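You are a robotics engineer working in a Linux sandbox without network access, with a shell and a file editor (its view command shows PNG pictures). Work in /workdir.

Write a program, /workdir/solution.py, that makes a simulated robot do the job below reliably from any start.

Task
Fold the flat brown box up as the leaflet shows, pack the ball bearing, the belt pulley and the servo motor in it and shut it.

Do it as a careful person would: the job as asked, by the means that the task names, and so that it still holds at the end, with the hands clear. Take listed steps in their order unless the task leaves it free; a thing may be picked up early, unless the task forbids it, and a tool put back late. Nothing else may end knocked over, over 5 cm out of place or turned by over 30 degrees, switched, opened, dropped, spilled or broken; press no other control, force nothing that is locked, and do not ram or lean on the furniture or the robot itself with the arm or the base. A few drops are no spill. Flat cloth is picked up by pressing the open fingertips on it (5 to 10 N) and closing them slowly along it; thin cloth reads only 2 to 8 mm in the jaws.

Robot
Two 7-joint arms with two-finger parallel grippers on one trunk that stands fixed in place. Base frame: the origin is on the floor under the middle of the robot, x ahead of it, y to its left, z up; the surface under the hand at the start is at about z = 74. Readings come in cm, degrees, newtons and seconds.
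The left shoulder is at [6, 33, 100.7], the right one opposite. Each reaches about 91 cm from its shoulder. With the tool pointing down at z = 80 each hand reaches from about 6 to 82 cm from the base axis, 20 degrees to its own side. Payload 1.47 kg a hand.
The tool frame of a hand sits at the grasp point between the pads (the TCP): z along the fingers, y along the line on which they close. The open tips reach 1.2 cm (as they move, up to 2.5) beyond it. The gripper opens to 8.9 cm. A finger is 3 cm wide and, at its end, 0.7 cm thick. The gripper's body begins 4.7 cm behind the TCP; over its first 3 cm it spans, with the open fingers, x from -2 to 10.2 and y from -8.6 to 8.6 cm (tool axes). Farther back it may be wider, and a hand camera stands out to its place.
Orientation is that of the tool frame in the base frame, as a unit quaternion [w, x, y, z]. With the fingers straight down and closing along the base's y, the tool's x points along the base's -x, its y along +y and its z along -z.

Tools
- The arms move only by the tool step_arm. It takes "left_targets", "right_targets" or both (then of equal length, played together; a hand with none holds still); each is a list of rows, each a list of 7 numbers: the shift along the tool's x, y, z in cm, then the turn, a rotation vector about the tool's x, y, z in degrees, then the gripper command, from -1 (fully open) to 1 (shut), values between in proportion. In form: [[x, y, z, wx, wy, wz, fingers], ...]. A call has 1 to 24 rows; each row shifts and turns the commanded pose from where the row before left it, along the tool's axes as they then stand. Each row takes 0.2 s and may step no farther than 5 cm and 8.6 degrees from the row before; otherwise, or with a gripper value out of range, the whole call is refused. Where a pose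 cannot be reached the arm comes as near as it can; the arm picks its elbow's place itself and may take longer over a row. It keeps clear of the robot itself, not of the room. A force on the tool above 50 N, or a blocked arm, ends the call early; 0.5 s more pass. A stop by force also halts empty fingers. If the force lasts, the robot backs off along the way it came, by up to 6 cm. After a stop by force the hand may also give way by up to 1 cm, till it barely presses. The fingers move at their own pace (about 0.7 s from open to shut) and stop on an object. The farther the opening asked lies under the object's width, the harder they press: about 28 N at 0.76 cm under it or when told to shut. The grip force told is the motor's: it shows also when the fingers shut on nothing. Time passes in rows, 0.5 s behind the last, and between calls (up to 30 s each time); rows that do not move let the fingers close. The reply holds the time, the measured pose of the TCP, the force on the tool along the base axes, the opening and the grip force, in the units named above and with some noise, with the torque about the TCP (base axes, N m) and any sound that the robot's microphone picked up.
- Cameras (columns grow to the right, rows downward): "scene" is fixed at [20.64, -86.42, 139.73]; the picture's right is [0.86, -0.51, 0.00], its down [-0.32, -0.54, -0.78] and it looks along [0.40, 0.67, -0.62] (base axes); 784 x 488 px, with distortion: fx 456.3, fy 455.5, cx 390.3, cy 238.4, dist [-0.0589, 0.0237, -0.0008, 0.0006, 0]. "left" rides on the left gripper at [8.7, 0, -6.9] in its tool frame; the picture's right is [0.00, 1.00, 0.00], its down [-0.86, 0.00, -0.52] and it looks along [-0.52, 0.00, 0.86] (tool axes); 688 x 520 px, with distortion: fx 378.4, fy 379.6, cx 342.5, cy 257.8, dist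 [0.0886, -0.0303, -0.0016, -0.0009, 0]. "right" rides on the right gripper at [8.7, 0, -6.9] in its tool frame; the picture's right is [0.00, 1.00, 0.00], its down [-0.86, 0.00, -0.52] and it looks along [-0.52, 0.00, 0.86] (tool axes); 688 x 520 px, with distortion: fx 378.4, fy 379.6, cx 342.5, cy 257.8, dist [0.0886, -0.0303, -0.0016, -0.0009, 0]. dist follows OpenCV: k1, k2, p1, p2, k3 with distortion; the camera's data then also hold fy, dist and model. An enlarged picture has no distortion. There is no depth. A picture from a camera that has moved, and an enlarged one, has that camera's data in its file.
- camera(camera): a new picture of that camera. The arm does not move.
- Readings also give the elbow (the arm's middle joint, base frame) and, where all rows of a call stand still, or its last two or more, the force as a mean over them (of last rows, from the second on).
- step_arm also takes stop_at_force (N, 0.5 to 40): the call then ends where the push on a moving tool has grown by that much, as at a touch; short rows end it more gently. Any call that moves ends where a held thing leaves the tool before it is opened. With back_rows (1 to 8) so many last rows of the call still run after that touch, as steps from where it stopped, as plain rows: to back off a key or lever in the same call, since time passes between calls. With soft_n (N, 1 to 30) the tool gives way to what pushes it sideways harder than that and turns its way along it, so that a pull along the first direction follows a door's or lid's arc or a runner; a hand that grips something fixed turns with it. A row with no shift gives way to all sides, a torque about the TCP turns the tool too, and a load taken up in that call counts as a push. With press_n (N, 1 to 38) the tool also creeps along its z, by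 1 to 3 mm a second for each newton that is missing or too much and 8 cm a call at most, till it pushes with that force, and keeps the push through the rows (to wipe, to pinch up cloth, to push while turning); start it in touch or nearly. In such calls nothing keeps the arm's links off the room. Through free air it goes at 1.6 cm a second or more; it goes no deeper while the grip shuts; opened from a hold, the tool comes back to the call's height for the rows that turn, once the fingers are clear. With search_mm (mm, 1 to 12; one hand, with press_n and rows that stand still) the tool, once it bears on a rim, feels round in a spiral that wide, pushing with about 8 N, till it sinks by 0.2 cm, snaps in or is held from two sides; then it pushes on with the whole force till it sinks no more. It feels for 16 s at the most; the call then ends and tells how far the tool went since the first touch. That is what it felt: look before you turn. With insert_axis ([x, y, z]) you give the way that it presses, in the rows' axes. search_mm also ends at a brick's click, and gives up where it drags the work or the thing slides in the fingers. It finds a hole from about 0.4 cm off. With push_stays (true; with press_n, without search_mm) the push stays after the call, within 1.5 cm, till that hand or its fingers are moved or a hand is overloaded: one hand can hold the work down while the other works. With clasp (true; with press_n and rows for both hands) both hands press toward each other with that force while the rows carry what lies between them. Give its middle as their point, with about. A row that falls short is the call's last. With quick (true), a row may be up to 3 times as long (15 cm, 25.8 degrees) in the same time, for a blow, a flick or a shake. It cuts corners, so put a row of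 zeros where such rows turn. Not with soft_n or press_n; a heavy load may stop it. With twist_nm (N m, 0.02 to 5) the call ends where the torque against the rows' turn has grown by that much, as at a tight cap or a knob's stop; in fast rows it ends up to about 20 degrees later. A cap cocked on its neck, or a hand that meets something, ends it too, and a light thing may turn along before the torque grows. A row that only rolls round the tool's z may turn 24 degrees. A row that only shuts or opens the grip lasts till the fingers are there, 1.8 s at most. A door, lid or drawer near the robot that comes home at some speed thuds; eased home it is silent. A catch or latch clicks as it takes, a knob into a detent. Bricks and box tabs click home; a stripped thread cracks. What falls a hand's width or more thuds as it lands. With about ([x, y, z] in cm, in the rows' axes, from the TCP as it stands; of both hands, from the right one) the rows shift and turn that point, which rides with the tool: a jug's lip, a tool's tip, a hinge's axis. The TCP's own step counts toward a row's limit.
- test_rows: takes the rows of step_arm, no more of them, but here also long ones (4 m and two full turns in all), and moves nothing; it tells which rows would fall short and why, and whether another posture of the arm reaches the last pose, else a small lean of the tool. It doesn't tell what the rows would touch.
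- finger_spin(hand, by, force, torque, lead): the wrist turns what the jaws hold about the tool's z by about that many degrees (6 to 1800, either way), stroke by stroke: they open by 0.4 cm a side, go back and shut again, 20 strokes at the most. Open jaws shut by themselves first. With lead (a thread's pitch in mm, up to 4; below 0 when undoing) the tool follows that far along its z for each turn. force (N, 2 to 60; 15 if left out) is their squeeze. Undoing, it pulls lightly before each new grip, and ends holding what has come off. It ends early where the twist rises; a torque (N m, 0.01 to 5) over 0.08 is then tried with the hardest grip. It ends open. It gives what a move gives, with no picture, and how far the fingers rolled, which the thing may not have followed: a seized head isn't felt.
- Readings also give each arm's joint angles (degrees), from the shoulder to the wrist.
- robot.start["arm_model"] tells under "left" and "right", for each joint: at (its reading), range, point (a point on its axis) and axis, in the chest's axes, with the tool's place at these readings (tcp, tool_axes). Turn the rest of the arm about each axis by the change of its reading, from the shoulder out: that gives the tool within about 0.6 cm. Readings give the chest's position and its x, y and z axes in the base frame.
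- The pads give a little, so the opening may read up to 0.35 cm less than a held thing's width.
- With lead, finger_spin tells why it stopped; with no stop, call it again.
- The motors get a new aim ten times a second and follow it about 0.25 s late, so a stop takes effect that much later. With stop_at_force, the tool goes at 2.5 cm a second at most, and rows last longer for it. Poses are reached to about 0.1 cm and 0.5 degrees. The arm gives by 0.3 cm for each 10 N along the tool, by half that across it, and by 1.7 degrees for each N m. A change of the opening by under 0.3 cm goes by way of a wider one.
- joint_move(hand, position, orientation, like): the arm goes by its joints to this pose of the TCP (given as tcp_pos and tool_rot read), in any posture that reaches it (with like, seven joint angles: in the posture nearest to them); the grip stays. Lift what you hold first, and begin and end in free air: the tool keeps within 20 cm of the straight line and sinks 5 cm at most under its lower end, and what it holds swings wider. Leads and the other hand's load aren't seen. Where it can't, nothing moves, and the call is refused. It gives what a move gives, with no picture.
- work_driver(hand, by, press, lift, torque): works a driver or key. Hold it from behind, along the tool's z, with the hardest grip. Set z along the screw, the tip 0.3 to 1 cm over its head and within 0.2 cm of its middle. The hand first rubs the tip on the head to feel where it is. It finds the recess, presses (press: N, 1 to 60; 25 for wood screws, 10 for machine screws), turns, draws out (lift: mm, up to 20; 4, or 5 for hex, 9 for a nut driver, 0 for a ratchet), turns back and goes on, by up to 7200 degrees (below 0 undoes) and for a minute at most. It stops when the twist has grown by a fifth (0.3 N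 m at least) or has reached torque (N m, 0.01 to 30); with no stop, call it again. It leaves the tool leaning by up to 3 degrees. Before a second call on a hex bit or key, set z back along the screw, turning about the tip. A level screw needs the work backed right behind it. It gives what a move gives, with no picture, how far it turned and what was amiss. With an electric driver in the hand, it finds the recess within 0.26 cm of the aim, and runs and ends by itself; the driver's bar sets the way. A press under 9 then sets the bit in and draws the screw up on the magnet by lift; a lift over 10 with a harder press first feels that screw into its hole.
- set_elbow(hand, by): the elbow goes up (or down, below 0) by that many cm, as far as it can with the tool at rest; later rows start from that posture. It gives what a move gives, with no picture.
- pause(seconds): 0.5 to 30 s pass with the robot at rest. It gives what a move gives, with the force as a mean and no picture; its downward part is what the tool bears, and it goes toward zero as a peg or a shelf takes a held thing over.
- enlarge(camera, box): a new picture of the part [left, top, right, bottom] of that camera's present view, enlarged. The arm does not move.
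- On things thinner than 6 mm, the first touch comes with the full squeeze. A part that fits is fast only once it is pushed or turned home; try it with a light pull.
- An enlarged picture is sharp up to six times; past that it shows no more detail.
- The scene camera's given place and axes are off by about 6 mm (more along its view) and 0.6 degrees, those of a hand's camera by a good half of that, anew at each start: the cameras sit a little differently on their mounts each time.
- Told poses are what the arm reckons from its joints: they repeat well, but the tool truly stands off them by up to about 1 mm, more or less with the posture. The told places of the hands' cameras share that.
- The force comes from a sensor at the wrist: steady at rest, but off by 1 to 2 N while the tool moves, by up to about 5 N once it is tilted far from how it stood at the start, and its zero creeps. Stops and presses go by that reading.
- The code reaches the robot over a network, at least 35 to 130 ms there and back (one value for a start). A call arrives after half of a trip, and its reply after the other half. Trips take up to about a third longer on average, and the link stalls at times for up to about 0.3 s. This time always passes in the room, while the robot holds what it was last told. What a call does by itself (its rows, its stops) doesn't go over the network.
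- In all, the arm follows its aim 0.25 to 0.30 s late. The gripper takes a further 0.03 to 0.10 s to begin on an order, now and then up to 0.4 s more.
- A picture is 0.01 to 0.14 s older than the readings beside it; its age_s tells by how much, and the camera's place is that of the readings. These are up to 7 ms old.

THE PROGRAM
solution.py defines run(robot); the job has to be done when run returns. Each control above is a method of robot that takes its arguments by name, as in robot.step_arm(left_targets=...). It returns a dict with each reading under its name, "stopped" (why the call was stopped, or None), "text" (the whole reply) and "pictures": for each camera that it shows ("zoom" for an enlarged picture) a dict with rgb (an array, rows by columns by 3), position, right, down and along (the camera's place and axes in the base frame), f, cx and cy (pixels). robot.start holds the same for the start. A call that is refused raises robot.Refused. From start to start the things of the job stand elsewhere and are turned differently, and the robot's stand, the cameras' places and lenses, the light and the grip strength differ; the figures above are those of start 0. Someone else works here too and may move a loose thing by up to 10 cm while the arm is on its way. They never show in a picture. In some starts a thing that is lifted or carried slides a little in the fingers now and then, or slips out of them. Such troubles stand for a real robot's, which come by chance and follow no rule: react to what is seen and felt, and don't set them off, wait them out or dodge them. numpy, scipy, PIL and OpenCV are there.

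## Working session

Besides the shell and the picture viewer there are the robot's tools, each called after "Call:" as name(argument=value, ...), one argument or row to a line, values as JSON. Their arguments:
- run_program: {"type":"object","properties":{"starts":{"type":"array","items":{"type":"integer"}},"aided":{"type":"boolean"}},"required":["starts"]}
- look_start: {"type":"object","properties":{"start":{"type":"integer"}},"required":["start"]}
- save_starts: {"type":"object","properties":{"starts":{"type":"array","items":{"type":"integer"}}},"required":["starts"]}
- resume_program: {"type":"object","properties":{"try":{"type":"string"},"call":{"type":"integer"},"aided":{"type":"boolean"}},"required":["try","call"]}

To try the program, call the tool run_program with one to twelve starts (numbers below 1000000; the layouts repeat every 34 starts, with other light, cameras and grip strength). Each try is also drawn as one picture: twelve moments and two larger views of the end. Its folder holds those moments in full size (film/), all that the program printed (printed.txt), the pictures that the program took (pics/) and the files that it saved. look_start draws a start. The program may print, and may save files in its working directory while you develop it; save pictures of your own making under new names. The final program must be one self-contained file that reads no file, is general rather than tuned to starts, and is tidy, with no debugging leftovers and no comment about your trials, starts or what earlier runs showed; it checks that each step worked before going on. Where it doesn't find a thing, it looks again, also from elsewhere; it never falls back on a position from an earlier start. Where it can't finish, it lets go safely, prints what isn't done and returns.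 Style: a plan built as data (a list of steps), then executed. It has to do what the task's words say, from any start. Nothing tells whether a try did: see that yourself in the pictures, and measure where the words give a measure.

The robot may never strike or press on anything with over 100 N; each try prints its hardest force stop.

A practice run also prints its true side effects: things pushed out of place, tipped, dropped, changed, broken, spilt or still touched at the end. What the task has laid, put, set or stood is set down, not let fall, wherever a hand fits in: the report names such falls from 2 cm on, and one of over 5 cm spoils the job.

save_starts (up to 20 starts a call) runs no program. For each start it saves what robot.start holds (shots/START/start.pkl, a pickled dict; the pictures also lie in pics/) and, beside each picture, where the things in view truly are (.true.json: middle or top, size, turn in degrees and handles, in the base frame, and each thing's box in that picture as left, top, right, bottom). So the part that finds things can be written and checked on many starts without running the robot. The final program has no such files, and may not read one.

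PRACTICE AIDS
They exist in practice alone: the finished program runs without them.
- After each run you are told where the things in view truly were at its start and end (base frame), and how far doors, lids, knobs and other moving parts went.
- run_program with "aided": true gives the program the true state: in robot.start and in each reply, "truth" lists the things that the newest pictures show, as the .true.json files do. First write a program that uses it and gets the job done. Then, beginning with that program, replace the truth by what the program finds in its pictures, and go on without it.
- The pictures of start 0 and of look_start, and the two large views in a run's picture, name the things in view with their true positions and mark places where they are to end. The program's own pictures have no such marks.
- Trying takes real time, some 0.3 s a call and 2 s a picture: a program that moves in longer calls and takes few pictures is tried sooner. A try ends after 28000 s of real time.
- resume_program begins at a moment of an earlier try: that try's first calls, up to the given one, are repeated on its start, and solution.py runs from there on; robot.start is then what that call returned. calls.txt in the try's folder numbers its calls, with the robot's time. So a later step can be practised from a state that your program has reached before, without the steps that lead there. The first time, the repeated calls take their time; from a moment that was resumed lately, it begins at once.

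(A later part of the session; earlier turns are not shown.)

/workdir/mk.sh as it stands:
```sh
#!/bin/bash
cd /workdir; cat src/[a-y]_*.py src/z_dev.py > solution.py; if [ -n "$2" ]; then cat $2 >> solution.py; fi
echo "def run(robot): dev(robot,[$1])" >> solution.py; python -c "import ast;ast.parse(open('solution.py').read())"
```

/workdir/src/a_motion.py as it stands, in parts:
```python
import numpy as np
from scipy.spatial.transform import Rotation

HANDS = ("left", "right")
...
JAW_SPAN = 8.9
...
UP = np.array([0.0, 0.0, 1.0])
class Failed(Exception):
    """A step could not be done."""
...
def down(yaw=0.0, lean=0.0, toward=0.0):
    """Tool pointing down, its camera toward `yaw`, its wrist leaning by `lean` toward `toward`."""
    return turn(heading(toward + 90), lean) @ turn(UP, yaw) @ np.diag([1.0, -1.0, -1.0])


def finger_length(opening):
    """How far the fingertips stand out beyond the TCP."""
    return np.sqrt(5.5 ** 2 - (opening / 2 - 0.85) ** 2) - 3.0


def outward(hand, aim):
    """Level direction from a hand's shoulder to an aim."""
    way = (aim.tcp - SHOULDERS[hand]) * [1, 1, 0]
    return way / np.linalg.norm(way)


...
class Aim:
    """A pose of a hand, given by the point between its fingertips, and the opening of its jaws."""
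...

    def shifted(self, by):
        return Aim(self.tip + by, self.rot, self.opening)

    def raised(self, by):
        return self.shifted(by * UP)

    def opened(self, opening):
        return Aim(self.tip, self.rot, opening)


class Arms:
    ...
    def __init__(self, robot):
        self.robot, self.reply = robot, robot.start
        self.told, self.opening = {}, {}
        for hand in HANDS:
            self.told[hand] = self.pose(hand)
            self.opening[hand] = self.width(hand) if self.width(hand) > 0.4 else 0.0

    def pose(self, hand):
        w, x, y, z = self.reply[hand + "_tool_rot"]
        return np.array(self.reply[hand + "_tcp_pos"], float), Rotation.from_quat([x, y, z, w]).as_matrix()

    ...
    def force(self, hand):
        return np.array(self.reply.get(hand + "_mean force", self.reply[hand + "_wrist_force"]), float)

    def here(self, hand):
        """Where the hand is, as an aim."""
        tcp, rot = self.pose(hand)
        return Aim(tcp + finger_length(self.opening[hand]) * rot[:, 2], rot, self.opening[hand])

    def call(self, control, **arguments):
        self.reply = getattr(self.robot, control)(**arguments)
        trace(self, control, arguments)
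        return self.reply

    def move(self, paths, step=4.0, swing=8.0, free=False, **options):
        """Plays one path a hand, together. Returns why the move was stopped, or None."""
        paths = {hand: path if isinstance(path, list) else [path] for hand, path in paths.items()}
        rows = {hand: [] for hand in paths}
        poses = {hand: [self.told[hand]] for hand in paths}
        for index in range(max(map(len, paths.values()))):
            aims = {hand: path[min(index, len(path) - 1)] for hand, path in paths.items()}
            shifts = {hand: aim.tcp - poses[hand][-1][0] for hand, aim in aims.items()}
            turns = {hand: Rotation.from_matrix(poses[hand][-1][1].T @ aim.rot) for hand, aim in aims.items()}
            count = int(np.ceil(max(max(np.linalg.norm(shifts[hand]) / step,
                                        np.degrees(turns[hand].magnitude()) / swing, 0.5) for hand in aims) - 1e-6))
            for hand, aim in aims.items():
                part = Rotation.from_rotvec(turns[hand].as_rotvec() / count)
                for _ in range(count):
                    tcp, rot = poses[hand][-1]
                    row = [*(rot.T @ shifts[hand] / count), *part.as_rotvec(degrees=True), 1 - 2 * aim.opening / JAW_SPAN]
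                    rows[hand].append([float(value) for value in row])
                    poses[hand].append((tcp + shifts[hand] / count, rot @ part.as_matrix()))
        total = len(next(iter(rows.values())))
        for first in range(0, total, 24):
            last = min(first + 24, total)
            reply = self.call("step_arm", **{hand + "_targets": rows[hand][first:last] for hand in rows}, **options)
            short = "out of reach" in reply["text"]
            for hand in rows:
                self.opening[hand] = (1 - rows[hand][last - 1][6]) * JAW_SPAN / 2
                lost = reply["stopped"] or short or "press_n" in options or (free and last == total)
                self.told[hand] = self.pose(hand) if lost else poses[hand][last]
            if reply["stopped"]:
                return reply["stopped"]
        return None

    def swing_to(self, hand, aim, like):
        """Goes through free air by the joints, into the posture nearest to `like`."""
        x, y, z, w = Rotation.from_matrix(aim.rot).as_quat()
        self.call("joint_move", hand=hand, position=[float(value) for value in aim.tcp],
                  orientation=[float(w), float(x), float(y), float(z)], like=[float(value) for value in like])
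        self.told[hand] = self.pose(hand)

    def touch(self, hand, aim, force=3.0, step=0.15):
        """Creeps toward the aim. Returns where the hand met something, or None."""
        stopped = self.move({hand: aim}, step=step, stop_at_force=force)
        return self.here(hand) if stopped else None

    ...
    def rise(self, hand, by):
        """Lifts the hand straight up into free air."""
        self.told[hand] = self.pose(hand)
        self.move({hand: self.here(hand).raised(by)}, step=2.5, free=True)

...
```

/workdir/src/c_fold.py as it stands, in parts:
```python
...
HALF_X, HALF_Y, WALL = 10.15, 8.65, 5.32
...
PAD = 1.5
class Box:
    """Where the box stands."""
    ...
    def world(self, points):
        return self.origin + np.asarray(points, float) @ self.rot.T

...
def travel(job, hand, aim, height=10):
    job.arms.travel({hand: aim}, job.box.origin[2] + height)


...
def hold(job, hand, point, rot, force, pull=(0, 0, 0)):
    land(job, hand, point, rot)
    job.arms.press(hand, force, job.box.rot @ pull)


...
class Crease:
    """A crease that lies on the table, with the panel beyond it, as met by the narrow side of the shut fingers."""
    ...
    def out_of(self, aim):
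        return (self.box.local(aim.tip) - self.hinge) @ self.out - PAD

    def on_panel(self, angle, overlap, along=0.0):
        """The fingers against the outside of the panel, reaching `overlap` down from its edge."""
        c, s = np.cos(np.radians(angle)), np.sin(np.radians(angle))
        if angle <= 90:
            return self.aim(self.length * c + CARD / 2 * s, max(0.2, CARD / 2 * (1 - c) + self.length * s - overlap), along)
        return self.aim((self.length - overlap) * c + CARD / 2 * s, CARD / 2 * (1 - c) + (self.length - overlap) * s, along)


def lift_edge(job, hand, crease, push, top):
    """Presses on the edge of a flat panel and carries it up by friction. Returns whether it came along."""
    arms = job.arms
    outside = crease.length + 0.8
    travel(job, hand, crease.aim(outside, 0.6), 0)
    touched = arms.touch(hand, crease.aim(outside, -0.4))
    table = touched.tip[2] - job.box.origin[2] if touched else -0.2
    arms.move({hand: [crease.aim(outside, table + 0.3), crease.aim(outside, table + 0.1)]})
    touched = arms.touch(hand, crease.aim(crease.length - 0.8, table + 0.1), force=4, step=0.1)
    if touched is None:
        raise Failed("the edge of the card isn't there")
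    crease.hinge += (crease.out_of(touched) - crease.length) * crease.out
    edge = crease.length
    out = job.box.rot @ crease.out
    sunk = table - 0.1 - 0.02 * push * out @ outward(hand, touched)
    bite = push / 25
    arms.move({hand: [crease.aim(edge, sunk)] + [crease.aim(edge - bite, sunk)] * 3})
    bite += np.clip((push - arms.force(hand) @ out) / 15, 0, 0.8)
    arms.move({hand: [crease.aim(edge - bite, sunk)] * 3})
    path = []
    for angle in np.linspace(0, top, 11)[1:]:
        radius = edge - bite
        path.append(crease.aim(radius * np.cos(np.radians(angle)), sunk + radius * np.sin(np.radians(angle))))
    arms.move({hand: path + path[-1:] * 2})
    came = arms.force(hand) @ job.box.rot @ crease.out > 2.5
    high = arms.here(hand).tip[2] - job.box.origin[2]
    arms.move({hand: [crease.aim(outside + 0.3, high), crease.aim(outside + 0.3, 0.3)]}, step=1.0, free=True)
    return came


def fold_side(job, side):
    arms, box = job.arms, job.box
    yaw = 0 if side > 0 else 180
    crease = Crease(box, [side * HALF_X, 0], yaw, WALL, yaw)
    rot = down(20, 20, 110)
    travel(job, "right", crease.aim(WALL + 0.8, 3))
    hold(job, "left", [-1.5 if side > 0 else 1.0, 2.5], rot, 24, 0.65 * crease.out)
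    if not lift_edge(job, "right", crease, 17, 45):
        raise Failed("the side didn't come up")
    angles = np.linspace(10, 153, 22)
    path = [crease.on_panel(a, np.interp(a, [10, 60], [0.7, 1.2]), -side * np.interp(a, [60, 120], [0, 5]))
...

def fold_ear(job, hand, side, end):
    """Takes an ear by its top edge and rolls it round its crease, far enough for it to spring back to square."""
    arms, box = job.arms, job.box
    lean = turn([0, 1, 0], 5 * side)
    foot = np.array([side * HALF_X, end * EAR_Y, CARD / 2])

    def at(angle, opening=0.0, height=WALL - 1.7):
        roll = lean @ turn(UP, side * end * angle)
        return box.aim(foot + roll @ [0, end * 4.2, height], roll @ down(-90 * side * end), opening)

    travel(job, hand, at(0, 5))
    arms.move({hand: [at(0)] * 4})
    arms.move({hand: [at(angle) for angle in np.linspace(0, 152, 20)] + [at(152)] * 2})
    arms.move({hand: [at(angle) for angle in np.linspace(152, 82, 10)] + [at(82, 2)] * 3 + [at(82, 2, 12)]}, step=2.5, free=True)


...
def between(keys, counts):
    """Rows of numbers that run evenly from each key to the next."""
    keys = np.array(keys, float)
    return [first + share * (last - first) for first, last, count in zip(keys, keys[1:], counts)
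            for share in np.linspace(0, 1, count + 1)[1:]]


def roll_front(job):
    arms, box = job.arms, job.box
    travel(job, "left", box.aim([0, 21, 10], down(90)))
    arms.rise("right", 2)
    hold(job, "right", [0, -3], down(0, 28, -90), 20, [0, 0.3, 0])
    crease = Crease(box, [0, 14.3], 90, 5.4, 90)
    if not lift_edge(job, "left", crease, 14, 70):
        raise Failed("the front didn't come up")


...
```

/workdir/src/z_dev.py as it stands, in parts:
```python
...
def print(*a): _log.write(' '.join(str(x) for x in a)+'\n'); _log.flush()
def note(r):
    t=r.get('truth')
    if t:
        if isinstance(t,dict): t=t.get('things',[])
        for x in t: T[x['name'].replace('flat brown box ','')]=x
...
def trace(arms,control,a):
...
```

```bash
cd /workdir && ./lg | cut -c1-260; ls runs/038_start4
```

```text
/workdir/runs/038_start4/
Sf=90 Sn=89 Eff=90 Ebf=79 Ebn=79 FW=90 WT=78 IW=101
== front5 t= 265.4
    front wall 89.6 [0.00 8.70 2.80] None
    wall top 77.9 [0.00 8.40 5.50] None
    inner wall 101.2 [0.00 8.00 3.00] None
    ['stopped', 'text', 'time', 'chest position', 'chest axes', 'truth', 'pictures', 'arm_model']
  1 mv L[-0.09 8.33 6.20] box[0.0 0.0 0.2]0/0 
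  2 touch L[-0.08 8.33 5.73] box[0.1 0.0 0.2]0/0 WT=81 IW=98 !heard: click, click
  3 mv L[0.04 8.26 5.73]F[-1.4 1.2 4.7] 
    front wall 89.6 [0.00 8.70 2.80] None
    wall top 81.2 [0.00 8.40 5.50] None
    inner wall 97.9 [0.00 8.00 2.90] None
    ['stopped', 'text', 'time', 'chest position', 'chest axes', 'truth', 'pictures']
  4 mv L[0.03 8.16 5.69]F[-3.4 2.6 9.1] 
    front wall 90.5 [0.00 8.70 2.80] None
    wall top 81.4 [0.00 8.30 5.50] None
    inner wall 97.8 [0.00 7.90 2.90] None
    ['stopped', 'text', 'time', 'chest position', 'chest axes', 'truth', 'pictures']
  5 mv L[0.03 8.15 5.69]F[-3.6 3.1 12.1] 
    front wall 90.5 [0.00 8.70 2.80] None
    wall top 81.4 [0.00 8.30 5.50] None
    inner wall 97.8 [0.00 7.90 2.90] None
    ['stopped', 'text', 'time', 'chest position', 'chest axes', 'truth', 'pictures']
  6 mv L[0.00 8.27 7.05] box[0.0 0.1 0.2]0/0 WT=82
    front wall 89.5 [0.00 8.70 2.80] None
    wall top 81.5 [0.00 8.40 5.50] None
    inner wall 97.6 [0.00 8.00 2.90] None
    ['stopped', 'text', 'time', 'chest position', 'chest axes', 'truth', 'pictures']
  7 mv L[0.06 8.26 1.03] w3.00 box[0.1 0.0 0.2]0/0 
    front wall 89.5 [0.00 8.70 2.80] None
    wall top 81.5 [0.00 8.40 5.50] None
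    inner wall 97.6 [0.00 8.00 2.90] None
    ['stopped', 'text', 'time', 'chest position', 'chest axes', 'truth', 'pictures']
  8 mv L[0.02 8.35 0.96]F[-0.6 2.6 0.9] w0.96/28N box[0.1 -0.1 0.2]0/0 
    front wall 89.8 [0.00 8.60 2.80] None
    wall top 82.1 [0.00 8.30 5.50] None
    inner wall 98.4 [0.00 8.00 2.90] None
    ['stopped', 'text', 'time', 'chest position', 'chest axes', 'truth', 'pictures']
  9 mv L[-0.02 8.29 8.06] w3.04 box[0.1 0.0 0.2]0/0 IW=97
    front wall 89.5 [0.00 8.70 2.80] None
    wall top 82.1 [0.00 8.40 5.50] None
    inner wall 97.1 [0.00 8.00 2.90] None
    ['stopped', 'text', 'time', 'chest position', 'chest axes', 'truth', 'pictures']
 10 mv L[0.02 7.99 9.02] box[0.1 0.1 0.2]0/0 
calls.txt
film
film.png
log.txt
pics
printed.txt
solution.py
```

```bash
cd /workdir && python - <<'E'
s=open('src/a_motion.py').read()
i=s.index('    def call(self'); j=s.index('    def swing_to')
s=s[:i]+'''    def call(self, control, **arguments):
        self.reply = getattr(self.robot, control)(**arguments)
        self.clicks += sum(line.count("click") for line in self.reply["text"].splitlines() if line.startswith("heard"))
        trace(self, control, arguments)
        return self.reply

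    def divide(self, paths, step, swing):
        """Cuts the paths into equally many aims, each within a row's reach of the one before."""
        stops = {hand: [] for hand in paths}
        last = {hand: self.told[hand] for hand in paths}
        for index in range(max(map(len, paths.values()))):
            aims = {hand: path[min(index, len(path) - 1)] for hand, path in paths.items()}
            shifts = {hand: aim.tcp - last[hand][0] for hand, aim in aims.items()}
            turns = {hand: Rotation.from_matrix(last[hand][1].T @ aim.rot).as_rotvec() for hand, aim in aims.items()}
            count = int(np.ceil(max(max(np.linalg.norm(shifts[hand]) / step, np.degrees(np.linalg.norm(turns[hand])) / swing)
                                    for hand in aims) - 1e-6)) or 1
            for hand, aim in aims.items():
                for share in np.linspace(0, 1, count + 1)[1:]:
                    rot = last[hand][1] @ Rotation.from_rotvec(share * turns[hand]).as_matrix()
                    stops[hand].append(Aim.at_tcp(last[hand][0] + share * shifts[hand], rot, aim.opening))
                last[hand] = aim.tcp, aim.rot
        return stops

    def rows(self, hand, aims):
        rows, (tcp, rot) = [], self.told[hand]
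        for aim in aims:
            spin = Rotation.from_matrix(rot.T @ aim.rot).as_rotvec(degrees=True)
            rows.append([float(value) for value in (*(rot.T @ (aim.tcp - tcp)), *spin, 1 - 2 * aim.opening / JAW_SPAN)])
            tcp, rot = aim.tcp, aim.rot
        return rows

    def move(self, paths, step=4.0, swing=8.0, free=False, carrying=False, **options):
        """Plays one path a hand, together. Returns why the move was stopped, or None."""
        paths = {hand: path if isinstance(path, list) else [path] for hand, path in paths.items()}
        while all(paths.values()):
            paths = self.divide(paths, step, swing)
            done = min(24, *map(len, paths.values()))
            reply = self.call("step_arm", **{hand + "_targets": self.rows(hand, path[:done]) for hand, path in paths.items()},
                              **options)
            stopped = reply["stopped"]
            emptied = re.search(r"row (\\d+).*left the tool", stopped or "")
            if emptied:
                done = min(done, int(emptied.group(1)))
            for hand, path in paths.items():
                adrift = stopped or "out of reach" in reply["text"] or "press_n" in options or (free and done == len(path))
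                self.opening[hand] = path[done - 1].opening
                self.told[hand] = self.pose(hand) if adrift else (path[done - 1].tcp, path[done - 1].rot)
            if stopped and (carrying or not emptied):
                return stopped
            paths = {hand: path[done:] for hand, path in paths.items()}
        return None

'''+s[j:]
s=s.replace("import numpy as np\n","import re\n\nimport numpy as np\n",1)
s=s.replace("self.told, self.opening = {}, {}","self.told, self.opening, self.clicks = {}, {}, 0")
s=s.replace('''    def shifted(self, by):''','''    @classmethod
    def at_tcp(cls, tcp, rot, opening):
        return cls(tcp + finger_length(opening) * rot[:, 2], rot, opening)

    def shifted(self, by):''')
s=s.replace('''        tcp, rot = self.pose(hand)
        return Aim(tcp + finger_length(self.opening[hand]) * rot[:, 2], rot, self.opening[hand])''','''        return Aim.at_tcp(*self.pose(hand), self.opening[hand])''')
open('src/a_motion.py','w').write(s)

s=open('src/c_fold.py').read()
i=s.index('def lift_edge'); j=s.index('def fold_ear(job')
s=s[:i]+'''def lift_edge(job, hand, crease, push, top):
    """Pushes on the edge of a flat panel and carries it up by friction. Returns whether it came along."""
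    arms, edge = job.arms, crease.length
    out = job.box.rot @ crease.out
    travel(job, hand, crease.aim(edge + 0.8, 0.6), 0)
    touched = arms.touch(hand, crease.aim(edge + 0.8, -0.4))
    table = touched.tip[2] - job.box.origin[2] if touched else -0.2
    arms.move({hand: [crease.aim(edge + 0.8, table + 0.3), crease.aim(edge + 0.8, table + 0.1)]})
    touched = arms.touch(hand, crease.aim(edge - 0.8, table + 0.1), force=4, step=0.1)
    if touched is None:
        raise Failed("the edge of the card isn't there")
    crease.hinge += (crease.out_of(touched) - edge) * crease.out
    sunk = table - 0.1 - 0.02 * push * out @ outward(hand, touched)
    bite = push / 25
    arms.move({hand: [crease.aim(edge, sunk)] + [crease.aim(edge - bite, sunk)] * 3})
    bite += np.clip((push - arms.force(hand) @ out) / 15, 0, 0.8)
    arms.move({hand: [crease.aim(edge - bite, sunk)] * 3})
    for first in range(0, top, 12):
        angles = np.radians(first + np.array([4, 8, 12, 12, 12]))
        arms.move({hand: [crease.aim((edge - bite) * np.cos(a), sunk + (edge - bite) * np.sin(a)) for a in angles]})
        felt = arms.force(hand) @ (out * np.cos(angles[-1]) + UP * np.sin(angles[-1]))
        if felt < 2.5:
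            break
        bite += np.clip((push - felt) / 20, -0.3, 0.3)
    high = arms.here(hand).tip[2] - job.box.origin[2]
    arms.move({hand: [crease.aim(edge + 1.1, high), crease.aim(edge + 1.1, 0.3)]}, step=1.0, free=True)
    return felt >= 2.5


def sweep(job, hand, crease, peak, slide=0.0):
    """Pushes a lifted panel over to `peak` degrees, sliding along it away from the other hand, and lets it come back."""
    out = job.box.rot @ crease.out
    path = [crease.on_panel(a, np.interp(a, [10, 60], [0.7, 1.2]), np.interp(a, [60, 120], [0, slide]))
            .shifted(-np.interp(a, [35, 75], [0.7, 0]) * out) for a in np.linspace(10, peak, 22)]
    job.arms.move({hand: path[:1] + path + path[-1:]})
    back = [crease.on_panel(a, 1.2, slide) for a in np.arange(min(peak, 180) - 13, 60, -15)]
    job.arms.move({hand: back + [back[-1].raised(7)]}, free=True)


def fold_side(job, side):
    arms, box = job.arms, job.box
    yaw = 0 if side > 0 else 180
    crease = Crease(box, [side * HALF_X, 0], yaw, WALL, yaw)
    travel(job, "right", crease.aim(WALL + 0.8, 3))
    hold(job, "left", [-1.5 if side > 0 else 1.0, 2.5], down(20, 20, 110), 24, 0.65 * crease.out)
    if not lift_edge(job, "right", crease, 16, 48):
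        raise Failed("the side didn't come up")
    sweep(job, "right", crease, 153, -side * 5)
    arms.rise("left", 10)
    travel(job, "left", box.aim([-5, 22, 14], down(0)))


'''+s[j:]
i=s.index('def roll_front(job')
s=s[:i]+'''def pinch_side(job, hand, side, y):
    """Takes a side between the jaws, which stands it upright."""
    aim = job.box.aim([side * HALF_X, y, 2.2], down(-90))
    travel(job, hand, aim.opened(5).shifted(job.box.rot @ [0.7 * side, 0, 0]))
    job.arms.move({hand: [aim] * 5})


def lift_front(job):
    arms, box = job.arms, job.box
    travel(job, "left", box.aim([0, 21, 10], down(90)))
    arms.rise("right", 2)
    hold(job, "right", [0, -3], down(0, 28, -90), 20, [0, 0.3, 0])
    if not lift_edge(job, "left", Crease(box, [0, HALF_Y + WALL], 90, 5.74, 90), 11.5, 60):
        raise Failed("the front didn't come up")
    arms.rise("right", 9)


def roll_front(job):
    """One finger rolls the front wall over the ears while the other keeps the near side upright, then backs the wall."""
    arms, box = job.arms, job.box

    def at(x, y, z, opening, lean, yaw):
        rot = down(yaw, lean, yaw + 90)
        return box.aim([x, y + PAD * np.sin(np.radians(yaw)), z] - rot[:, 1] * opening / 2, rot, opening)

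    keys = [(-4.9, 20.5, 0.3, 0, 0, 90), (-4.9, 19.4, 0.6, 0, 0, 90), (-4.9, 18.2, 2.7, 0, 0, 90), (-4.9, 16.0, 5.2, 8.6, 0, 90),
            (-4.9, 12.3, 7.4, 8.6, 20, 90), (-4.9, 7.0, 8.2, 8.6, 28, 90), (-2.4, 7.0, 8.2, 8.6, 28, 90), (-2.2, 5.4, 7.3, 8.6, 25, 90),
            (-2.0, 4.5, 6.3, 8.6, 21, 90), (-1.8, 4.3, 4.9, 8.6, 15, 90), (-5, 4.3, 4.6, 8.6, 8, 90), (-5, 4.7, 4.4, 8.6, 5, 45),
            (-4, 5.0, 4.3, 8.6, 5, 0), (-4, 5.1, 4.3, 4.2, 5, 0), (-4, 5.8, 2.6, 3.3, 0, 0), (-4, 6.5, 1.3, 2.6, 0, 0)]
    counts = [2, 3, 5, 5, 6, 3, 3, 3, 4, 3, 6, 6, 6, 4, 4]
    pinch_side(job, "right", 1, -2)
    travel(job, "left", at(*keys[0]), 0)
    path = [at(*row) for row in between(keys, counts)]
    for first in range(0, len(path), 9):
        arms.move({"left": path[first:first + 9]})

    def astride(lean, opening=0.0, height=1.3):
        return box.aim([-4, 8.15, height], down(0, lean, 90), opening)

    arms.move({"left": [astride(0)] * 3 + [astride(lean, 0, 1.6) for lean in (3, 6, 9, 9, 9)]})
    arms.move({"left": [astride(lean) for lean in (4, 0, -4, -4, -4)]})
    arms.move({"left": [astride(0, 3)] * 3 + [astride(0, 3, 7.5)] + [astride(0, 0, 7.5)] * 2}, free=True)
    arms.touch("left", astride(0, 0, 4.5), force=6)
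    arms.rise("left", 5)


def slide_box(job, by):
    """Moves the box by the side that the right hand holds."""
    arms, box = job.arms, job.box
    aim = arms.here("right").shifted(box.rot @ by)
    arms.move({"right": aim}, step=1.0)
    arms.move({"right": [aim.opened(3)] * 3 + [aim.opened(3).raised(8)]}, free=True)
    job.box = Box(*box.world(by)[:2], box.yaw, box.origin[2])


def crease_flap(job):
    arms, box = job.arms, job.box
    crease = Crease(box, [0, -30.24], -90, 4.46, -90)
    travel(job, "right", crease.aim(crease.length + 0.8, 3))
    hold(job, "left", [0, -20], down(20, 30, 115), 22, 0.4 * crease.out)
    if not lift_edge(job, "right", crease, 16, 48):
        raise Failed("the flap didn't come up")
    sweep(job, "right", crease, 185)
    arms.rise("left", 2)


def crease_wing(job, side):
    arms, box = job.arms, job.box
    yaw = 0 if side > 0 else 180
    crease = Crease(box, [side * 9.68, -21.5], yaw, 4.42, yaw)
    travel(job, "right", crease.aim(crease.length + 0.8, 3))
    hold(job, "left", [-1.5 if side > 0 else 1.5, -19.5], down(20, 30, 115), 22, 0.55 * crease.out)
    if not lift_edge(job, "right", crease, 14, 48):
        raise Failed("the wing didn't come up")
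    sweep(job, "right", crease, 185, -side * 4.5)
    arms.rise("left", 2)
'''
open('src/c_fold.py','w').write(s)
E
./mk.sh "(lift_front,),(relocate,),(roll_front,),(relocate,),(slide_box,[0,11,0]),(relocate,),(crease_flap,),(relocate,),(crease_wing,1),(relocate,),(crease_wing,-1)"
cat > lg <<'E'
#!/bin/bash
d=$(ls -d /workdir/runs/*/ | tail -${1:-1} | head -1); echo $d; cat $(find $d -name log.txt) | grep -v '^ *[0-9]* \(mv\|touch\|jm\) [LR]\[[^]]*\] *\(box\[-\?0.[01] -\?0.[01] 0.[12]\]-\?0/0\)\? *$' | sed 's/ box\[-\?0.[01] -\?0.[01] 0.[12]\]-\?0\/0//; s/stopped in row/row/' | cut -c1-230
E
```

```text
(no output)
```

Call:
resume_program(
  try="027_start4",
  call=64,
  aided=true,
)

```text
start 4: the program ran to its end; ended at 262 s after 41 calls; force stops 0; side effects: wood bench is still touched; spares box left side is still touched; picture: runs/039_start4/film.png
truly, at the start (base frame, cm): flat brown box middle [57.1, -11.5, 74.1], turned 176.0 degrees; ball bearing middle [64.2, 15.6, 74.9], turned -74.0 degrees; flat brown box inside top [57.1, -11.7, 74.3], turned 176.0 degrees; belt pulley middle [65.1, 25.3, 74.9], turned 76.0 degrees; servo motor middle [56.3, 15.7, 74.9], turned 77.0 degrees; flat brown box back wall middle [56.2, -22.8, 74.1], turned to -0.0 degrees (shut 90.0, open 0.0); flat brown box right back ear middle [43.5, -21.7, 74.1], turned to 0.0 degrees (shut 90.0, open 0.0); flat brown box right side middle [44.3, -10.5, 74.1], turned to 0.0 degrees (shut 90.0, open 0.0); flat brown box lid middle [55.4, -33.6, 74.1], turned to 0.0 degrees (shut 90.0, open 0.0); flat brown box right lid wing middle [43.6, -33.0, 74.1], turned to 0.0 degrees (shut 90.0, open 0.0); flat brown box left back ear middle [69.0, -23.7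, 74.1], turned to 0.0 degrees (shut 90.0, open 0.0); flat brown box front wall middle [57.9, -0.2, 74.1], turned to -0.0 degrees (shut 90.0, open 0.0); flat brown box right front ear middle [45.2, 0.7, 74.1], turned to -0.0 degrees (shut 90.0, open 0.0); flat brown box left side middle [69.9, -12.5, 74.1], turned to 0.0 degrees (shut 90.0, open 0.0); flat brown box wall top middle [58.2, 2.8, 74.1], turned to -0.0 degrees (shut 90.0, open 0.0); flat brown box left lid wing middle [67.1, -34.8, 74.1], turned to 0.0 degrees (shut 90.0, open 0.0)
truly, at the end (base frame, cm): flat brown box middle [42.8, -45.0, 74.2], turned 179.0 degrees; ball bearing middle [64.2, 15.6, 74.9], turned -74.0 degrees; flat brown box inside top [42.8, -45.1, 74.3], turned 179.0 degrees; belt pulley middle [65.1, 25.3, 74.9], turned 76.0 degrees; servo motor middle [56.3, 15.7, 74.9], turned 77.0 degrees; flat brown box left side middle [53.0, -45.2, 76.8], turned to 89.3 degrees (shut 90.0, open 0.0); flat brown box left front ear middle [50.2, -36.6, 76.8], turned to 85.3 degrees (shut 90.0, open 0.0); flat brown box left back ear middle [49.9, -54.0, 76.8], turned to 79.2 degrees (shut 90.0, open 0.0); flat brown box wall top middle [43.1, -32.1, 77.8], turned to 44.3 degrees (shut 90.0, open 0.0); flat brown box front wall middle [43.0, -34.2, 75.8], turned to 38.0 degrees (shut 90.0, open 0.0); flat brown box inner wall middle [43.0, -32.8, 80.6], turned to 25.3 degrees (shut 90.0, open 0.0); flat brown box back wall middle [42.5, -56.3, 74.2], turned to 0.2 degrees (shut 90.0, open 0.0); flat brown box right front ear middle [34.8, -36.0, 77.6], turned to 79.4 degrees (shut 90.0, open 0.0); flat brown box right back ear middle [34.4, -53.7, 77.5], turned to 79.0 degrees (shut 90.0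, open 0.0); flat brown box right side middle [31.8, -44.7, 76.7], turned to 72.7 degrees (shut 90.0, open 0.0); box leaflet middle [88.2, -16.7, 87.3], turned -91.0 degrees
truly, parts that move: flat brown box back wall turns from 90 (shut) to 0 (open) degrees: -0 at the start, -0.9 to 1.2 on the way, 0.2 at the end; flat brown box right back ear turns from 90 (shut) to 0 (open) degrees: 0 at the start, -18.8 to 152 on the way, 79 at the end; flat brown box right side turns from 90 (shut) to 0 (open) degrees: 0 at the start, 0 to 144 on the way, 72.7 at the end; flat brown box lid turns from 90 (shut) to 0 (open) degrees: 0 at the start, -0.1 to 0.2 on the way, -0 at the end; flat brown box right lid wing turns from 90 (shut) to 0 (open) degrees: 0 at the start, 0 to 0 on the way, 0 at the end; flat brown box left back ear turns from 90 (shut) to 0 (open) degrees: 0 at the start, -8.1 to 151.6 on the way, 79.2 at the end; flat brown box front wall turns from 90 (shut) to 0 (open) degrees: -0 at the start, -0.1 to 90.5 on the way, 38 at the end; flat brown box right front ear turns from 90 (shut) to 0 (open) degrees: -0 at the start, -18.8 to 152.2 on the way, 79.4 at the end
```

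```bash
cd /workdir && ./lg
```

```text
/workdir/runs/039_start4/
Sf=72 Sn=73 Eff=80 Efn=80 Ebf=79 Ebn=80
== lift_front t= 177.7
  1 mv L[-0.10 21.02 10.00] R[1.97 -4.99 0.36]F[-0.9 1.3 10.6] 
  5 press R[-0.06 -2.92 0.35]F[2.5 -0.8 18.5] 
 10 mv L[0.00 21.30 0.15]F[-1.1 5.7 1.8] 
 11 mv L[0.09 21.24 0.13]F[-2.0 10.5 3.3] 
 12 mv L[0.08 21.18 0.94]F[-0.5 10.3 0.3] R[-0.04 -3.02 0.35]F[1.0 -2.6 20.8] FW=2 WT=2 IW=2
 13 mv L[0.13 20.92 1.94]F[-0.8 12.2 1.4] box[0.0 -0.2 0.1]0/0 FW=4 WT=6 IW=6
 14 mv L[0.16 20.52 2.90]F[-1.4 13.2 3.0] box[0.0 -0.3 0.1]0/0 WT=11 IW=11
 15 mv L[0.19 19.63 3.90]F[-1.9 11.7 5.3] box[0.0 -0.3 0.1]-1/0 FW=0 WT=22 IW=21
 16 mv L[0.21 18.62 4.76]F[-2.2 9.6 7.9] WT=24 IW=34
 17 mv L[0.06 22.36 0.44] WT=7 IW=12
== relocate t= 210.9
== roll_front t= 210.9
 19 mv R[10.84 -2.02 2.26] w4.99 
 20 mv R[10.21 -1.97 2.18] w0.29/25N box[0.1 0.2 0.1]0/0 Sf=90
 21 mv L[-4.96 22.01 0.36] box[-0.0 0.2 0.2]0/0 
 22 mv L[-8.11 18.11 4.72]F[2.3 3.4 0.8] w6.88/2N R[10.11 -2.14 2.17]F[-1.6 -3.1 1.9] w0.36/25N box[-0.2 -0.4 0.1]2/0 Sf=89 Ebn=79 FW=11 WT=20 IW=28
 23 mv L[-8.56 11.23 6.21]F[1.1 3.7 2.3] w8.68/2N box[-0.2 -0.5 0.1]3/0 Eff=86 FW=47 WT=40 IW=34
 24 mv L[-6.10 6.74 5.71]F[-2.5 1.1 4.0] w8.60/2N R[10.30 -2.15 2.17]F[2.4 -2.3 0.1] w0.32/25N Sf=90 Sn=91 Eff=90 Efn=90 FW=88 WT=39 IW=31
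 25 mv L[-6.10 6.28 5.54]F[-2.4 1.0 1.9] w8.56/2N Sn=92 FW=90 WT=41 IW=30 STOP row 3 (left hand): the held thing left the tool
 26 mv L[-7.50 5.67 4.90]F[4.4 1.4 10.8] w8.88/7N box[0.0 0.0 0.1]1/0 Sn=88 WT=68 IW=28
 27 mv L[-6.57 9.10 4.45]F[0.8 -1.2 5.1] w8.80/2N box[0.0 0.0 0.2]1/0 Eff=89 Efn=89 FW=86 WT=82 IW=25
 28 mv L[-3.97 7.56 4.17]F[-1.0 0.2 3.3] w5.12 box[0.2 0.1 0.2]0/0 Sn=87 FW=84 WT=77
 29 mv L[-3.89 7.30 3.07]F[-7.1 2.0 25.1] w4.04/22N box[0.2 0.0 0.2]0/0 Sn=90 Eff=90 Efn=92 FW=90 WT=99 IW=40 BW=-1
 30 mv L[-3.85 7.40 3.09]F[-4.9 -4.8 21.0] w4.00/22N box[0.2 0.0 0.2]0/1 Efn=90 FW=89 WT=98 IW=61
 31 mv L[-3.88 7.61 2.65]F[-5.5 1.4 21.4] w4.04/20N box[0.2 0.0 0.2]0/0 IW=62 BW=0
 32 mv L[-3.94 8.29 7.36] box[0.1 0.1 0.3]0/1 Sn=74 Eff=87 Efn=83 FW=55 WT=63 IW=35 BW=1 Wf=1
 33 touch L[-3.92 8.12 7.04] Eff=88 Efn=87 FW=57 BW=0
 34 mv L[-3.96 8.25 12.04] Sn=73 Eff=87 Efn=80 FW=51 WT=56 IW=33
== relocate t= 246.3
== slide_box [0, 11, 0] t= 246.3
 35 mv R[10.21 3.65 2.19]F[0.2 -1.7 2.9] w0.29/25N box[0.1 5.8 0.2]0/0  !right hand out of reach, approached as far as the arm can: row 7 (row 7: the arm would meet the other arm; short by 1.0 cm and 0.0 degrees)
 36 mv R[10.20 3.66 2.01] w3.00 box[-0.0 5.8 0.1]0/0 Sf=74 Eff=80 !right hand out of reach, approached as far as the arm can: row 1 (row 1: the arm would meet the other arm; short by 2.5 cm and 0.0 degrees)
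== relocate t= 249.5
== crease_flap t= 249.5
 37 mv R[-0.02 -37.03 2.87] w0.29/25N box[-10.2 -34.8 0.3]0/1 Sf=90 Eff=86 FW=38 WT=44 IW=25 BW=1
 38 mv L[0.16 -20.04 1.35]F[-1.7 -0.4 -0.5] box[-10.2 -34.7 0.3]0/1 
 39 touch L[0.07 -20.07 0.33]F[-1.8 0.1 0.3] 
 40 press L[0.05 -20.06 0.33]F[-3.0 5.3 18.9] box[-10.2 -34.7 0.4]0/1 
 41 mv R[0.40 -37.05 2.67]F[-9.8 3.9 36.7] w0.32/25N box[-9.8 -34.8 0.2]0/0 Sf=89 Eff=85 Efn=79 BW=0
FAILED a hand didn't get where it should
END Sf=89 Sn=73 Eff=85 Efn=79 Ebf=79 Ebn=79 FW=38 WT=44 IW=25 Wf=1
```

```bash
cd /workdir && python - <<'E'
s=open('src/z_dev.py').read()
s+='''
def snap(job,cam,name,box=None):
    from PIL import Image
    r=job.arms.robot.enlarge(camera=cam,box=box) if box else job.arms.robot.camera(camera=cam)
    note(r); Image.fromarray(r['pictures']['zoom' if box else cam]['rgb']).save(name+'.png')
'''
open('src/z_dev.py','w').write(s)
E
cat > dev/x.py <<'E'
def look(job):
    print(job.arms.reply['text'][:600])
    snap(job,'left','l'); snap(job,'right','r')
E
./mk.sh "(look,)" dev/x.py
```

```text
(no output)
```

Call:
resume_program(
  try="039_start4",
  call=94,
  aided=true,
)

```text
start 4: the program ran to its end; ended at 239 s after 2 calls; force stops 0; side effects: spares box front is still touched; spares box inner is still touched; spares box left side is still touched; picture: runs/040_start4/film.png
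truly, at the start (base frame, cm): flat brown box middle [57.1, -11.5, 74.1], turned 176.0 degrees; ball bearing middle [64.2, 15.6, 74.9], turned -74.0 degrees; flat brown box inside top [57.1, -11.7, 74.3], turned 176.0 degrees; belt pulley middle [65.1, 25.3, 74.9], turned 76.0 degrees; servo motor middle [56.3, 15.7, 74.9], turned 77.0 degrees; flat brown box back wall middle [56.2, -22.8, 74.1], turned to -0.0 degrees (shut 90.0, open 0.0); flat brown box right back ear middle [43.5, -21.7, 74.1], turned to 0.0 degrees (shut 90.0, open 0.0); flat brown box right side middle [44.3, -10.5, 74.1], turned to 0.0 degrees (shut 90.0, open 0.0); flat brown box lid middle [55.4, -33.6, 74.1], turned to 0.0 degrees (shut 90.0, open 0.0); flat brown box right lid wing middle [43.6, -33.0, 74.1], turned to 0.0 degrees (shut 90.0, open 0.0); flat brown box left back ear middle [69.0, -23.7, 74.1], turned to 0.0 degrees (shut 90.0, open 0.0); flat brown box front wall middle [57.9, -0.2, 74.1], turned to -0.0 degrees (shut 90.0, open 0.0); flat brown box right front ear middle [45.2, 0.7, 74.1], turned to -0.0 degrees (shut 90.0, open 0.0); flat brown box left side middle [69.9, -12.5, 74.1], turned to 0.0 degrees (shut 90.0, open 0.0); flat brown box wall top middle [58.2, 2.8, 74.1], turned to -0.0 degrees (shut 90.0, open 0.0); flat brown box left lid wing middle [67.1, -34.8, 74.1], turned to 0.0 degrees (shut 90.0, open 0.0)
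truly, at the end (base frame, cm): flat brown box middle [53.2, -16.3, 74.2], turned 179.0 degrees; flat brown box inside top [53.2, -16.5, 74.4], turned 179.0 degrees; servo motor middle [56.3, 15.7, 74.9], turned 77.0 degrees; flat brown box left side middle [63.3, -16.5, 76.9], turned to 90.3 degrees (shut 90.0, open 0.0); flat brown box wall top middle [53.4, -7.8, 79.4], turned to 98.0 degrees (shut 90.0, open 0.0); flat brown box inner wall middle [53.4, -9.2, 76.9], turned to 61.2 degrees (shut 90.0, open 0.0); flat brown box front wall middle [53.4, -7.6, 76.8], turned to 89.0 degrees (shut 90.0, open 0.0); flat brown box left back ear middle [60.3, -25.3, 77.0], turned to 79.3 degrees (shut 90.0, open 0.0); flat brown box right side middle [43.1, -16.0, 76.9], turned to 90.4 degrees (shut 90.0, open 0.0); flat brown box left front ear middle [60.6, -8.1, 76.8], turned to 89.6 degrees (shut 90.0, open 0.0); flat brown box back wall middle [53.0, -27.6, 74.3], turned to -0.9 degrees (shut 90.0, open 0.0); flat brown box right back ear middle [45.8, -25.0, 76.9], turned to 79.4 degrees (shut 90.0, open 0.0); flat brown box left lid wing middle [64.5, -39.0, 74.2], turned to 0.0 degrees (shut 90.0, open 0.0); flat brown box lid middle [52.7, -38.4, 74.2], turned to -0.0 degrees (shut 90.0, open 0.0); box leaflet middle [88.2, -16.7, 87.3], turned -91.0 degrees; flat brown box right lid wing middle [41.0, -38.5, 74.2], turned to 0.1 degrees (shut 90.0, open 0.0)
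truly, parts that move: flat brown box back wall turns from 90 (shut) to 0 (open) degrees: -0 at the start, -0.9 to 0.1 on the way, -0.9 at the end; flat brown box right back ear turns from 90 (shut) to 0 (open) degrees: 0 at the start, 0 to 79.7 on the way, 79.4 at the end; flat brown box right side turns from 90 (shut) to 0 (open) degrees: 0 at the start, 0 to 91.8 on the way, 90.4 at the end; flat brown box lid turns from 90 (shut) to 0 (open) degrees: 0 at the start, -0.1 to 0.1 on the way, -0 at the end; flat brown box right lid wing turns from 90 (shut) to 0 (open) degrees: 0 at the start, 0 to 0.1 on the way, 0.1 at the end; flat brown box left back ear turns from 90 (shut) to 0 (open) degrees: 0 at the start, 0 to 79.4 on the way, 79.3 at the end; flat brown box front wall turns from 90 (shut) to 0 (open) degrees: -0 at the start, -0.1 to 90.5 on the way, 89 at the end; flat brown box right front ear turns from 90 (shut) to 0 (open) degrees: -0 at the start, -0 to 91.7 on the way, 89.6 at the end
```

```bash
cd /workdir && ./lg; cd runs/040_start4; python -c "
from PIL import Image
a=Image.open('l.png');b=Image.open('r.png');c=Image.new('RGB',(1376,520));c.paste(a,(0,0));c.paste(b,(688,0));c.save('/workdir/v/a.png')"
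```

```text
/workdir/runs/040_start4/
Sf=90 Sn=90 Efn=90 Ebf=79 Ebn=79 FW=89 WT=98 IW=61 BW=-1
== look t= 238.6
time: 238.6
left_tcp_pos: [49.28, -8.45, 79.46]
left_tool_rot: [0.08, 0.997, -0.011, 0.003]
left_wrist_force: [-4.3, -5.2, 20.7]
left_mean force: [-4.99, -4.69, 20.99]
left_wrist_torque: [0.41, 0.15, 0.27]
left_width: 4.0
left_finger_force: 21.9
left_joint angles: [26.4, 34.4, 17.4, 103.1, -4.7, 37.7, 42.8]
left_elbow: [23.81, 22.4, 121.99]
right_tcp_pos: [63.28, -18.68, 78.73]
right_tool_rot: [-0.001, -0.7, 0.714, -0.004]
right_wrist_force: [2.3, -1.8, 1.9]
right_mean force: [2.36, -1.7, 1.97]
right_wrist_torque: [-0.29, -0.05, -0.16]
right_width: 0.32
right_finger_force: 24.5
right_joint ang
END Sf=90 Sn=90 Eff=90 Efn=90 Ebf=79 Ebn=79 FW=89 WT=98 IW=61 BW=-1
```

View /workdir/v/a.png

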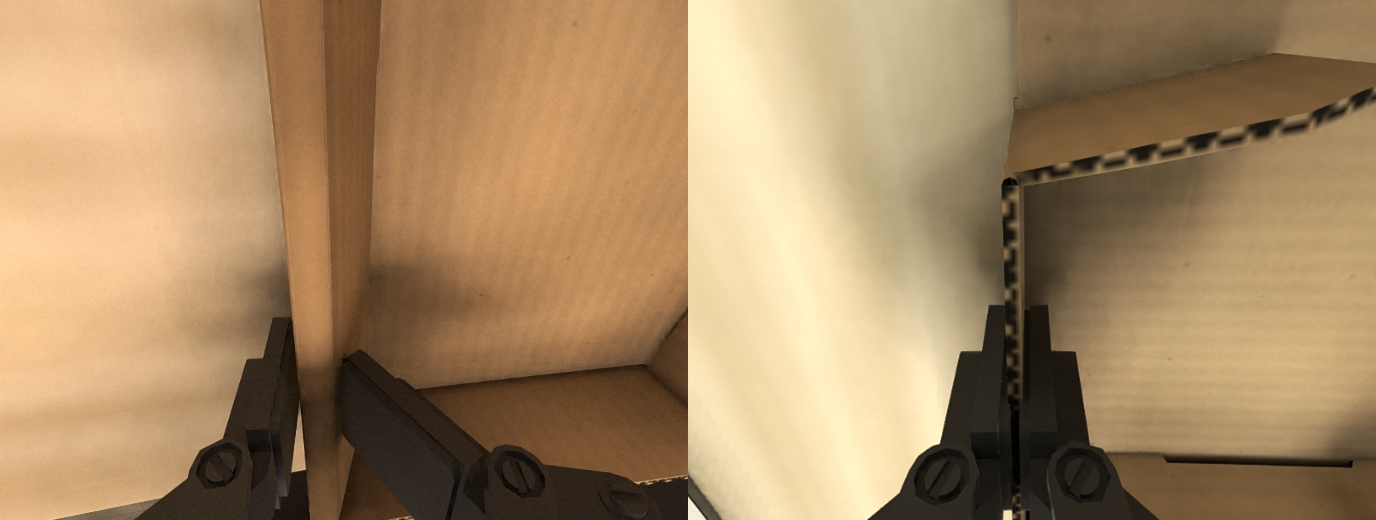

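```bash
cd /workdir && python - <<'E'
s=open('src/c_fold.py').read()
i=s.index('    keys = [(-4.9, 20.5'); j=s.index('    pinch_side(job, "right", 1, -2)')
s=s[:i]+'''    keys = [(-4.9, 20.5, 0.3, 0, 0, 90), (-4.9, 19.4, 0.6, 0, 0, 90), (-4.9, 18.2, 2.7, 0, 0, 90), (-4.9, 16.0, 5.2, 8.6, 0, 90),
            (-4.9, 12.3, 7.4, 8.6, 20, 90), (-4.9, 7.0, 8.2, 8.6, 28, 90), (-2.5, 7.0, 8.2, 8.6, 28, 90), (-2.4, 5.4, 7.3, 8.6, 25, 90),
            (-2.5, 4.4, 6.3, 8.6, 23, 90), (-2.9, 4.1, 5.0, 8.6, 22, 90), (-5.5, 4.1, 4.8, 8.6, 22, 90), (-5.5, 3.7, 4.8, 8.6, 22, 45),
            (-5.5, 4.3, 4.8, 8.6, 22, 0), (-5.5, 4.3, 4.8, 5.0, 22, 0), (-5.5, 4.8, 3.3, 4.4, 20, 0), (-5.5, 5.6, 2.1, 3.4, 14, 0),
            (-5.5, 6.4, 1.4, 2.5, 5, 0)]
    counts = [2, 3, 5, 5, 6, 3, 3, 3, 4, 3, 6, 6, 6, 2, 2, 2]
'''+s[j:]
s=s.replace("box.aim([-4, 8.15, height]","box.aim([-5.5, 8.15, height]")
s=s.replace("5.74, 90), 11.5, 60)","5.74, 90), 10.5, 60)")
s=s.replace('''    for first in range(0, len(path), 9):
        arms.move({"left": path[first:first + 9]})
''','''    for first, last in zip([0,24,34,43,49,55,57,59],[24,34,43,49,55,57,59,61]):
        arms.move({"left": path[first:last]})
''')
s=s.replace('''    arms.rise("left", 5)
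''','''    arms.rise("left", 5)
    travel(job, "left", box.aim([-12, 30, 14], down(0)))
''')
open('src/c_fold.py','w').write(s)
s=open('src/a_motion.py').read()
s=s.replace('''            stopped = reply["stopped"]
''','''            stopped = reply["stopped"]
            if any(float(short) > 0.6 for short in re.findall(r"short by ([\\d.]+) cm", reply["text"])):
                self.told = {hand: self.pose(hand) for hand in HANDS}
                raise Failed("a hand can't reach where it should")
''')
open('src/a_motion.py','w').write(s)
E
./mk.sh "(lift_front,),(relocate,),(roll_front,),(relocate,),(slide_box,[0,11,0]),(relocate,),(crease_flap,),(relocate,),(crease_wing,1),(relocate,),(crease_wing,-1)"
```

```text
(no output)
```

Call:
resume_program(
  try="027_start4",
  call=64,
  aided=true,
)

```text
start 4: the program ran to its end; ended at 336 s after 75 calls; force stops 0; side effects: spares box lid is still touched; picture: runs/041_start4/film.png
truly, at the start (base frame, cm): flat brown box middle [57.1, -11.5, 74.1], turned 176.0 degrees; ball bearing middle [64.2, 15.6, 74.9], turned -74.0 degrees; flat brown box inside top [57.1, -11.7, 74.3], turned 176.0 degrees; belt pulley middle [65.1, 25.3, 74.9], turned 76.0 degrees; servo motor middle [56.3, 15.7, 74.9], turned 77.0 degrees; flat brown box back wall middle [56.2, -22.8, 74.1], turned to -0.0 degrees (shut 90.0, open 0.0); flat brown box right back ear middle [43.5, -21.7, 74.1], turned to 0.0 degrees (shut 90.0, open 0.0); flat brown box right side middle [44.3, -10.5, 74.1], turned to 0.0 degrees (shut 90.0, open 0.0); flat brown box lid middle [55.4, -33.6, 74.1], turned to 0.0 degrees (shut 90.0, open 0.0); flat brown box right lid wing middle [43.6, -33.0, 74.1], turned to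 0.0 degrees (shut 90.0, open 0.0); flat brown box left back ear middle [69.0, -23.7, 74.1], turned to 0.0 degrees (shut 90.0, open 0.0); flat brown box front wall middle [57.9, -0.2, 74.1], turned to -0.0 degrees (shut 90.0, open 0.0); flat brown box right front ear middle [45.2, 0.7, 74.1], turned to -0.0 degrees (shut 90.0, open 0.0); flat brown box left side middle [69.9, -12.5, 74.1], turned to 0.0 degrees (shut 90.0, open 0.0); flat brown box wall top middle [58.2, 2.8, 74.1], turned to -0.0 degrees (shut 90.0, open 0.0); flat brown box left lid wing middle [67.1, -34.8, 74.1], turned to 0.0 degrees (shut 90.0, open 0.0)
truly, at the end (base frame, cm): flat brown box middle [52.7, -5.0, 74.2], turned 179.0 degrees; flat brown box inside top [52.7, -5.1, 74.3], turned 179.0 degrees; servo motor middle [56.3, 15.7, 74.9], turned 77.0 degrees; flat brown box lid middle [52.4, -27.1, 74.1], turned to 0.0 degrees (shut 90.0, open 0.0); flat brown box back wall middle [52.5, -16.3, 74.2], turned to -0.0 degrees (shut 90.0, open 0.0); flat brown box right lid wing middle [40.6, -27.3, 74.2], turned to 0.2 degrees (shut 90.0, open 0.0); flat brown box right back ear middle [44.4, -13.7, 77.5], turned to 79.2 degrees (shut 90.0, open 0.0); flat brown box lid flap middle [52.3, -35.2, 76.4], turned to 90.4 degrees (shut 90.0, open 0.0); flat brown box left lid wing middle [62.0, -27.6, 76.2], turned to 90.6 degrees (shut 90.0, open 0.0); flat brown box left back ear middle [60.8, -14.0, 77.6], turned to 79.1 degrees (shut 90.0, open 0.0); flat brown box right side middle [41.8, -4.8, 76.7], turned to 73.1 degrees (shut 90.0, open 0.0); flat brown box left side middle [63.7, -5.1, 76.7], turned to 71.7 degrees (shut 90.0, open 0.0); flat brown box right front ear middle [44.6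, 4.0, 77.5], turned to 79.6 degrees (shut 90.0, open 0.0); flat brown box front wall middle [52.8, 5.7, 75.9], turned to 41.8 degrees (shut 90.0, open 0.0); flat brown box inner wall middle [52.8, 5.5, 80.0], turned to 44.8 degrees (shut 90.0, open 0.0); flat brown box left front ear middle [61.0, 3.8, 77.6], turned to 79.5 degrees (shut 90.0, open 0.0)
truly, parts that move: flat brown box back wall turns from 90 (shut) to 0 (open) degrees: -0 at the start, -0.1 to 0.1 on the way, -0 at the end; flat brown box right back ear turns from 90 (shut) to 0 (open) degrees: 0 at the start, 0 to 79.7 on the way, 79.2 at the end; flat brown box right side turns from 90 (shut) to 0 (open) degrees: 0 at the start, 0 to 90.2 on the way, 73.1 at the end; flat brown box lid turns from 90 (shut) to 0 (open) degrees: 0 at the start, -0.1 to 0.1 on the way, 0 at the end; flat brown box right lid wing turns from 90 (shut) to 0 (open) degrees: 0 at the start, 0 to 0.2 on the way, 0.2 at the end; flat brown box left back ear turns from 90 (shut) to 0 (open) degrees: 0 at the start, 0 to 79.4 on the way, 79.1 at the end; flat brown box front wall turns from 90 (shut) to 0 (open) degrees: -0 at the start, -0 to 90.5 on the way, 41.8 at the end; flat brown box right front ear turns from 90 (shut) to 0 (open) degrees: -0 at the start, -0 to 94.6 on the way, 79.6 at the end
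```

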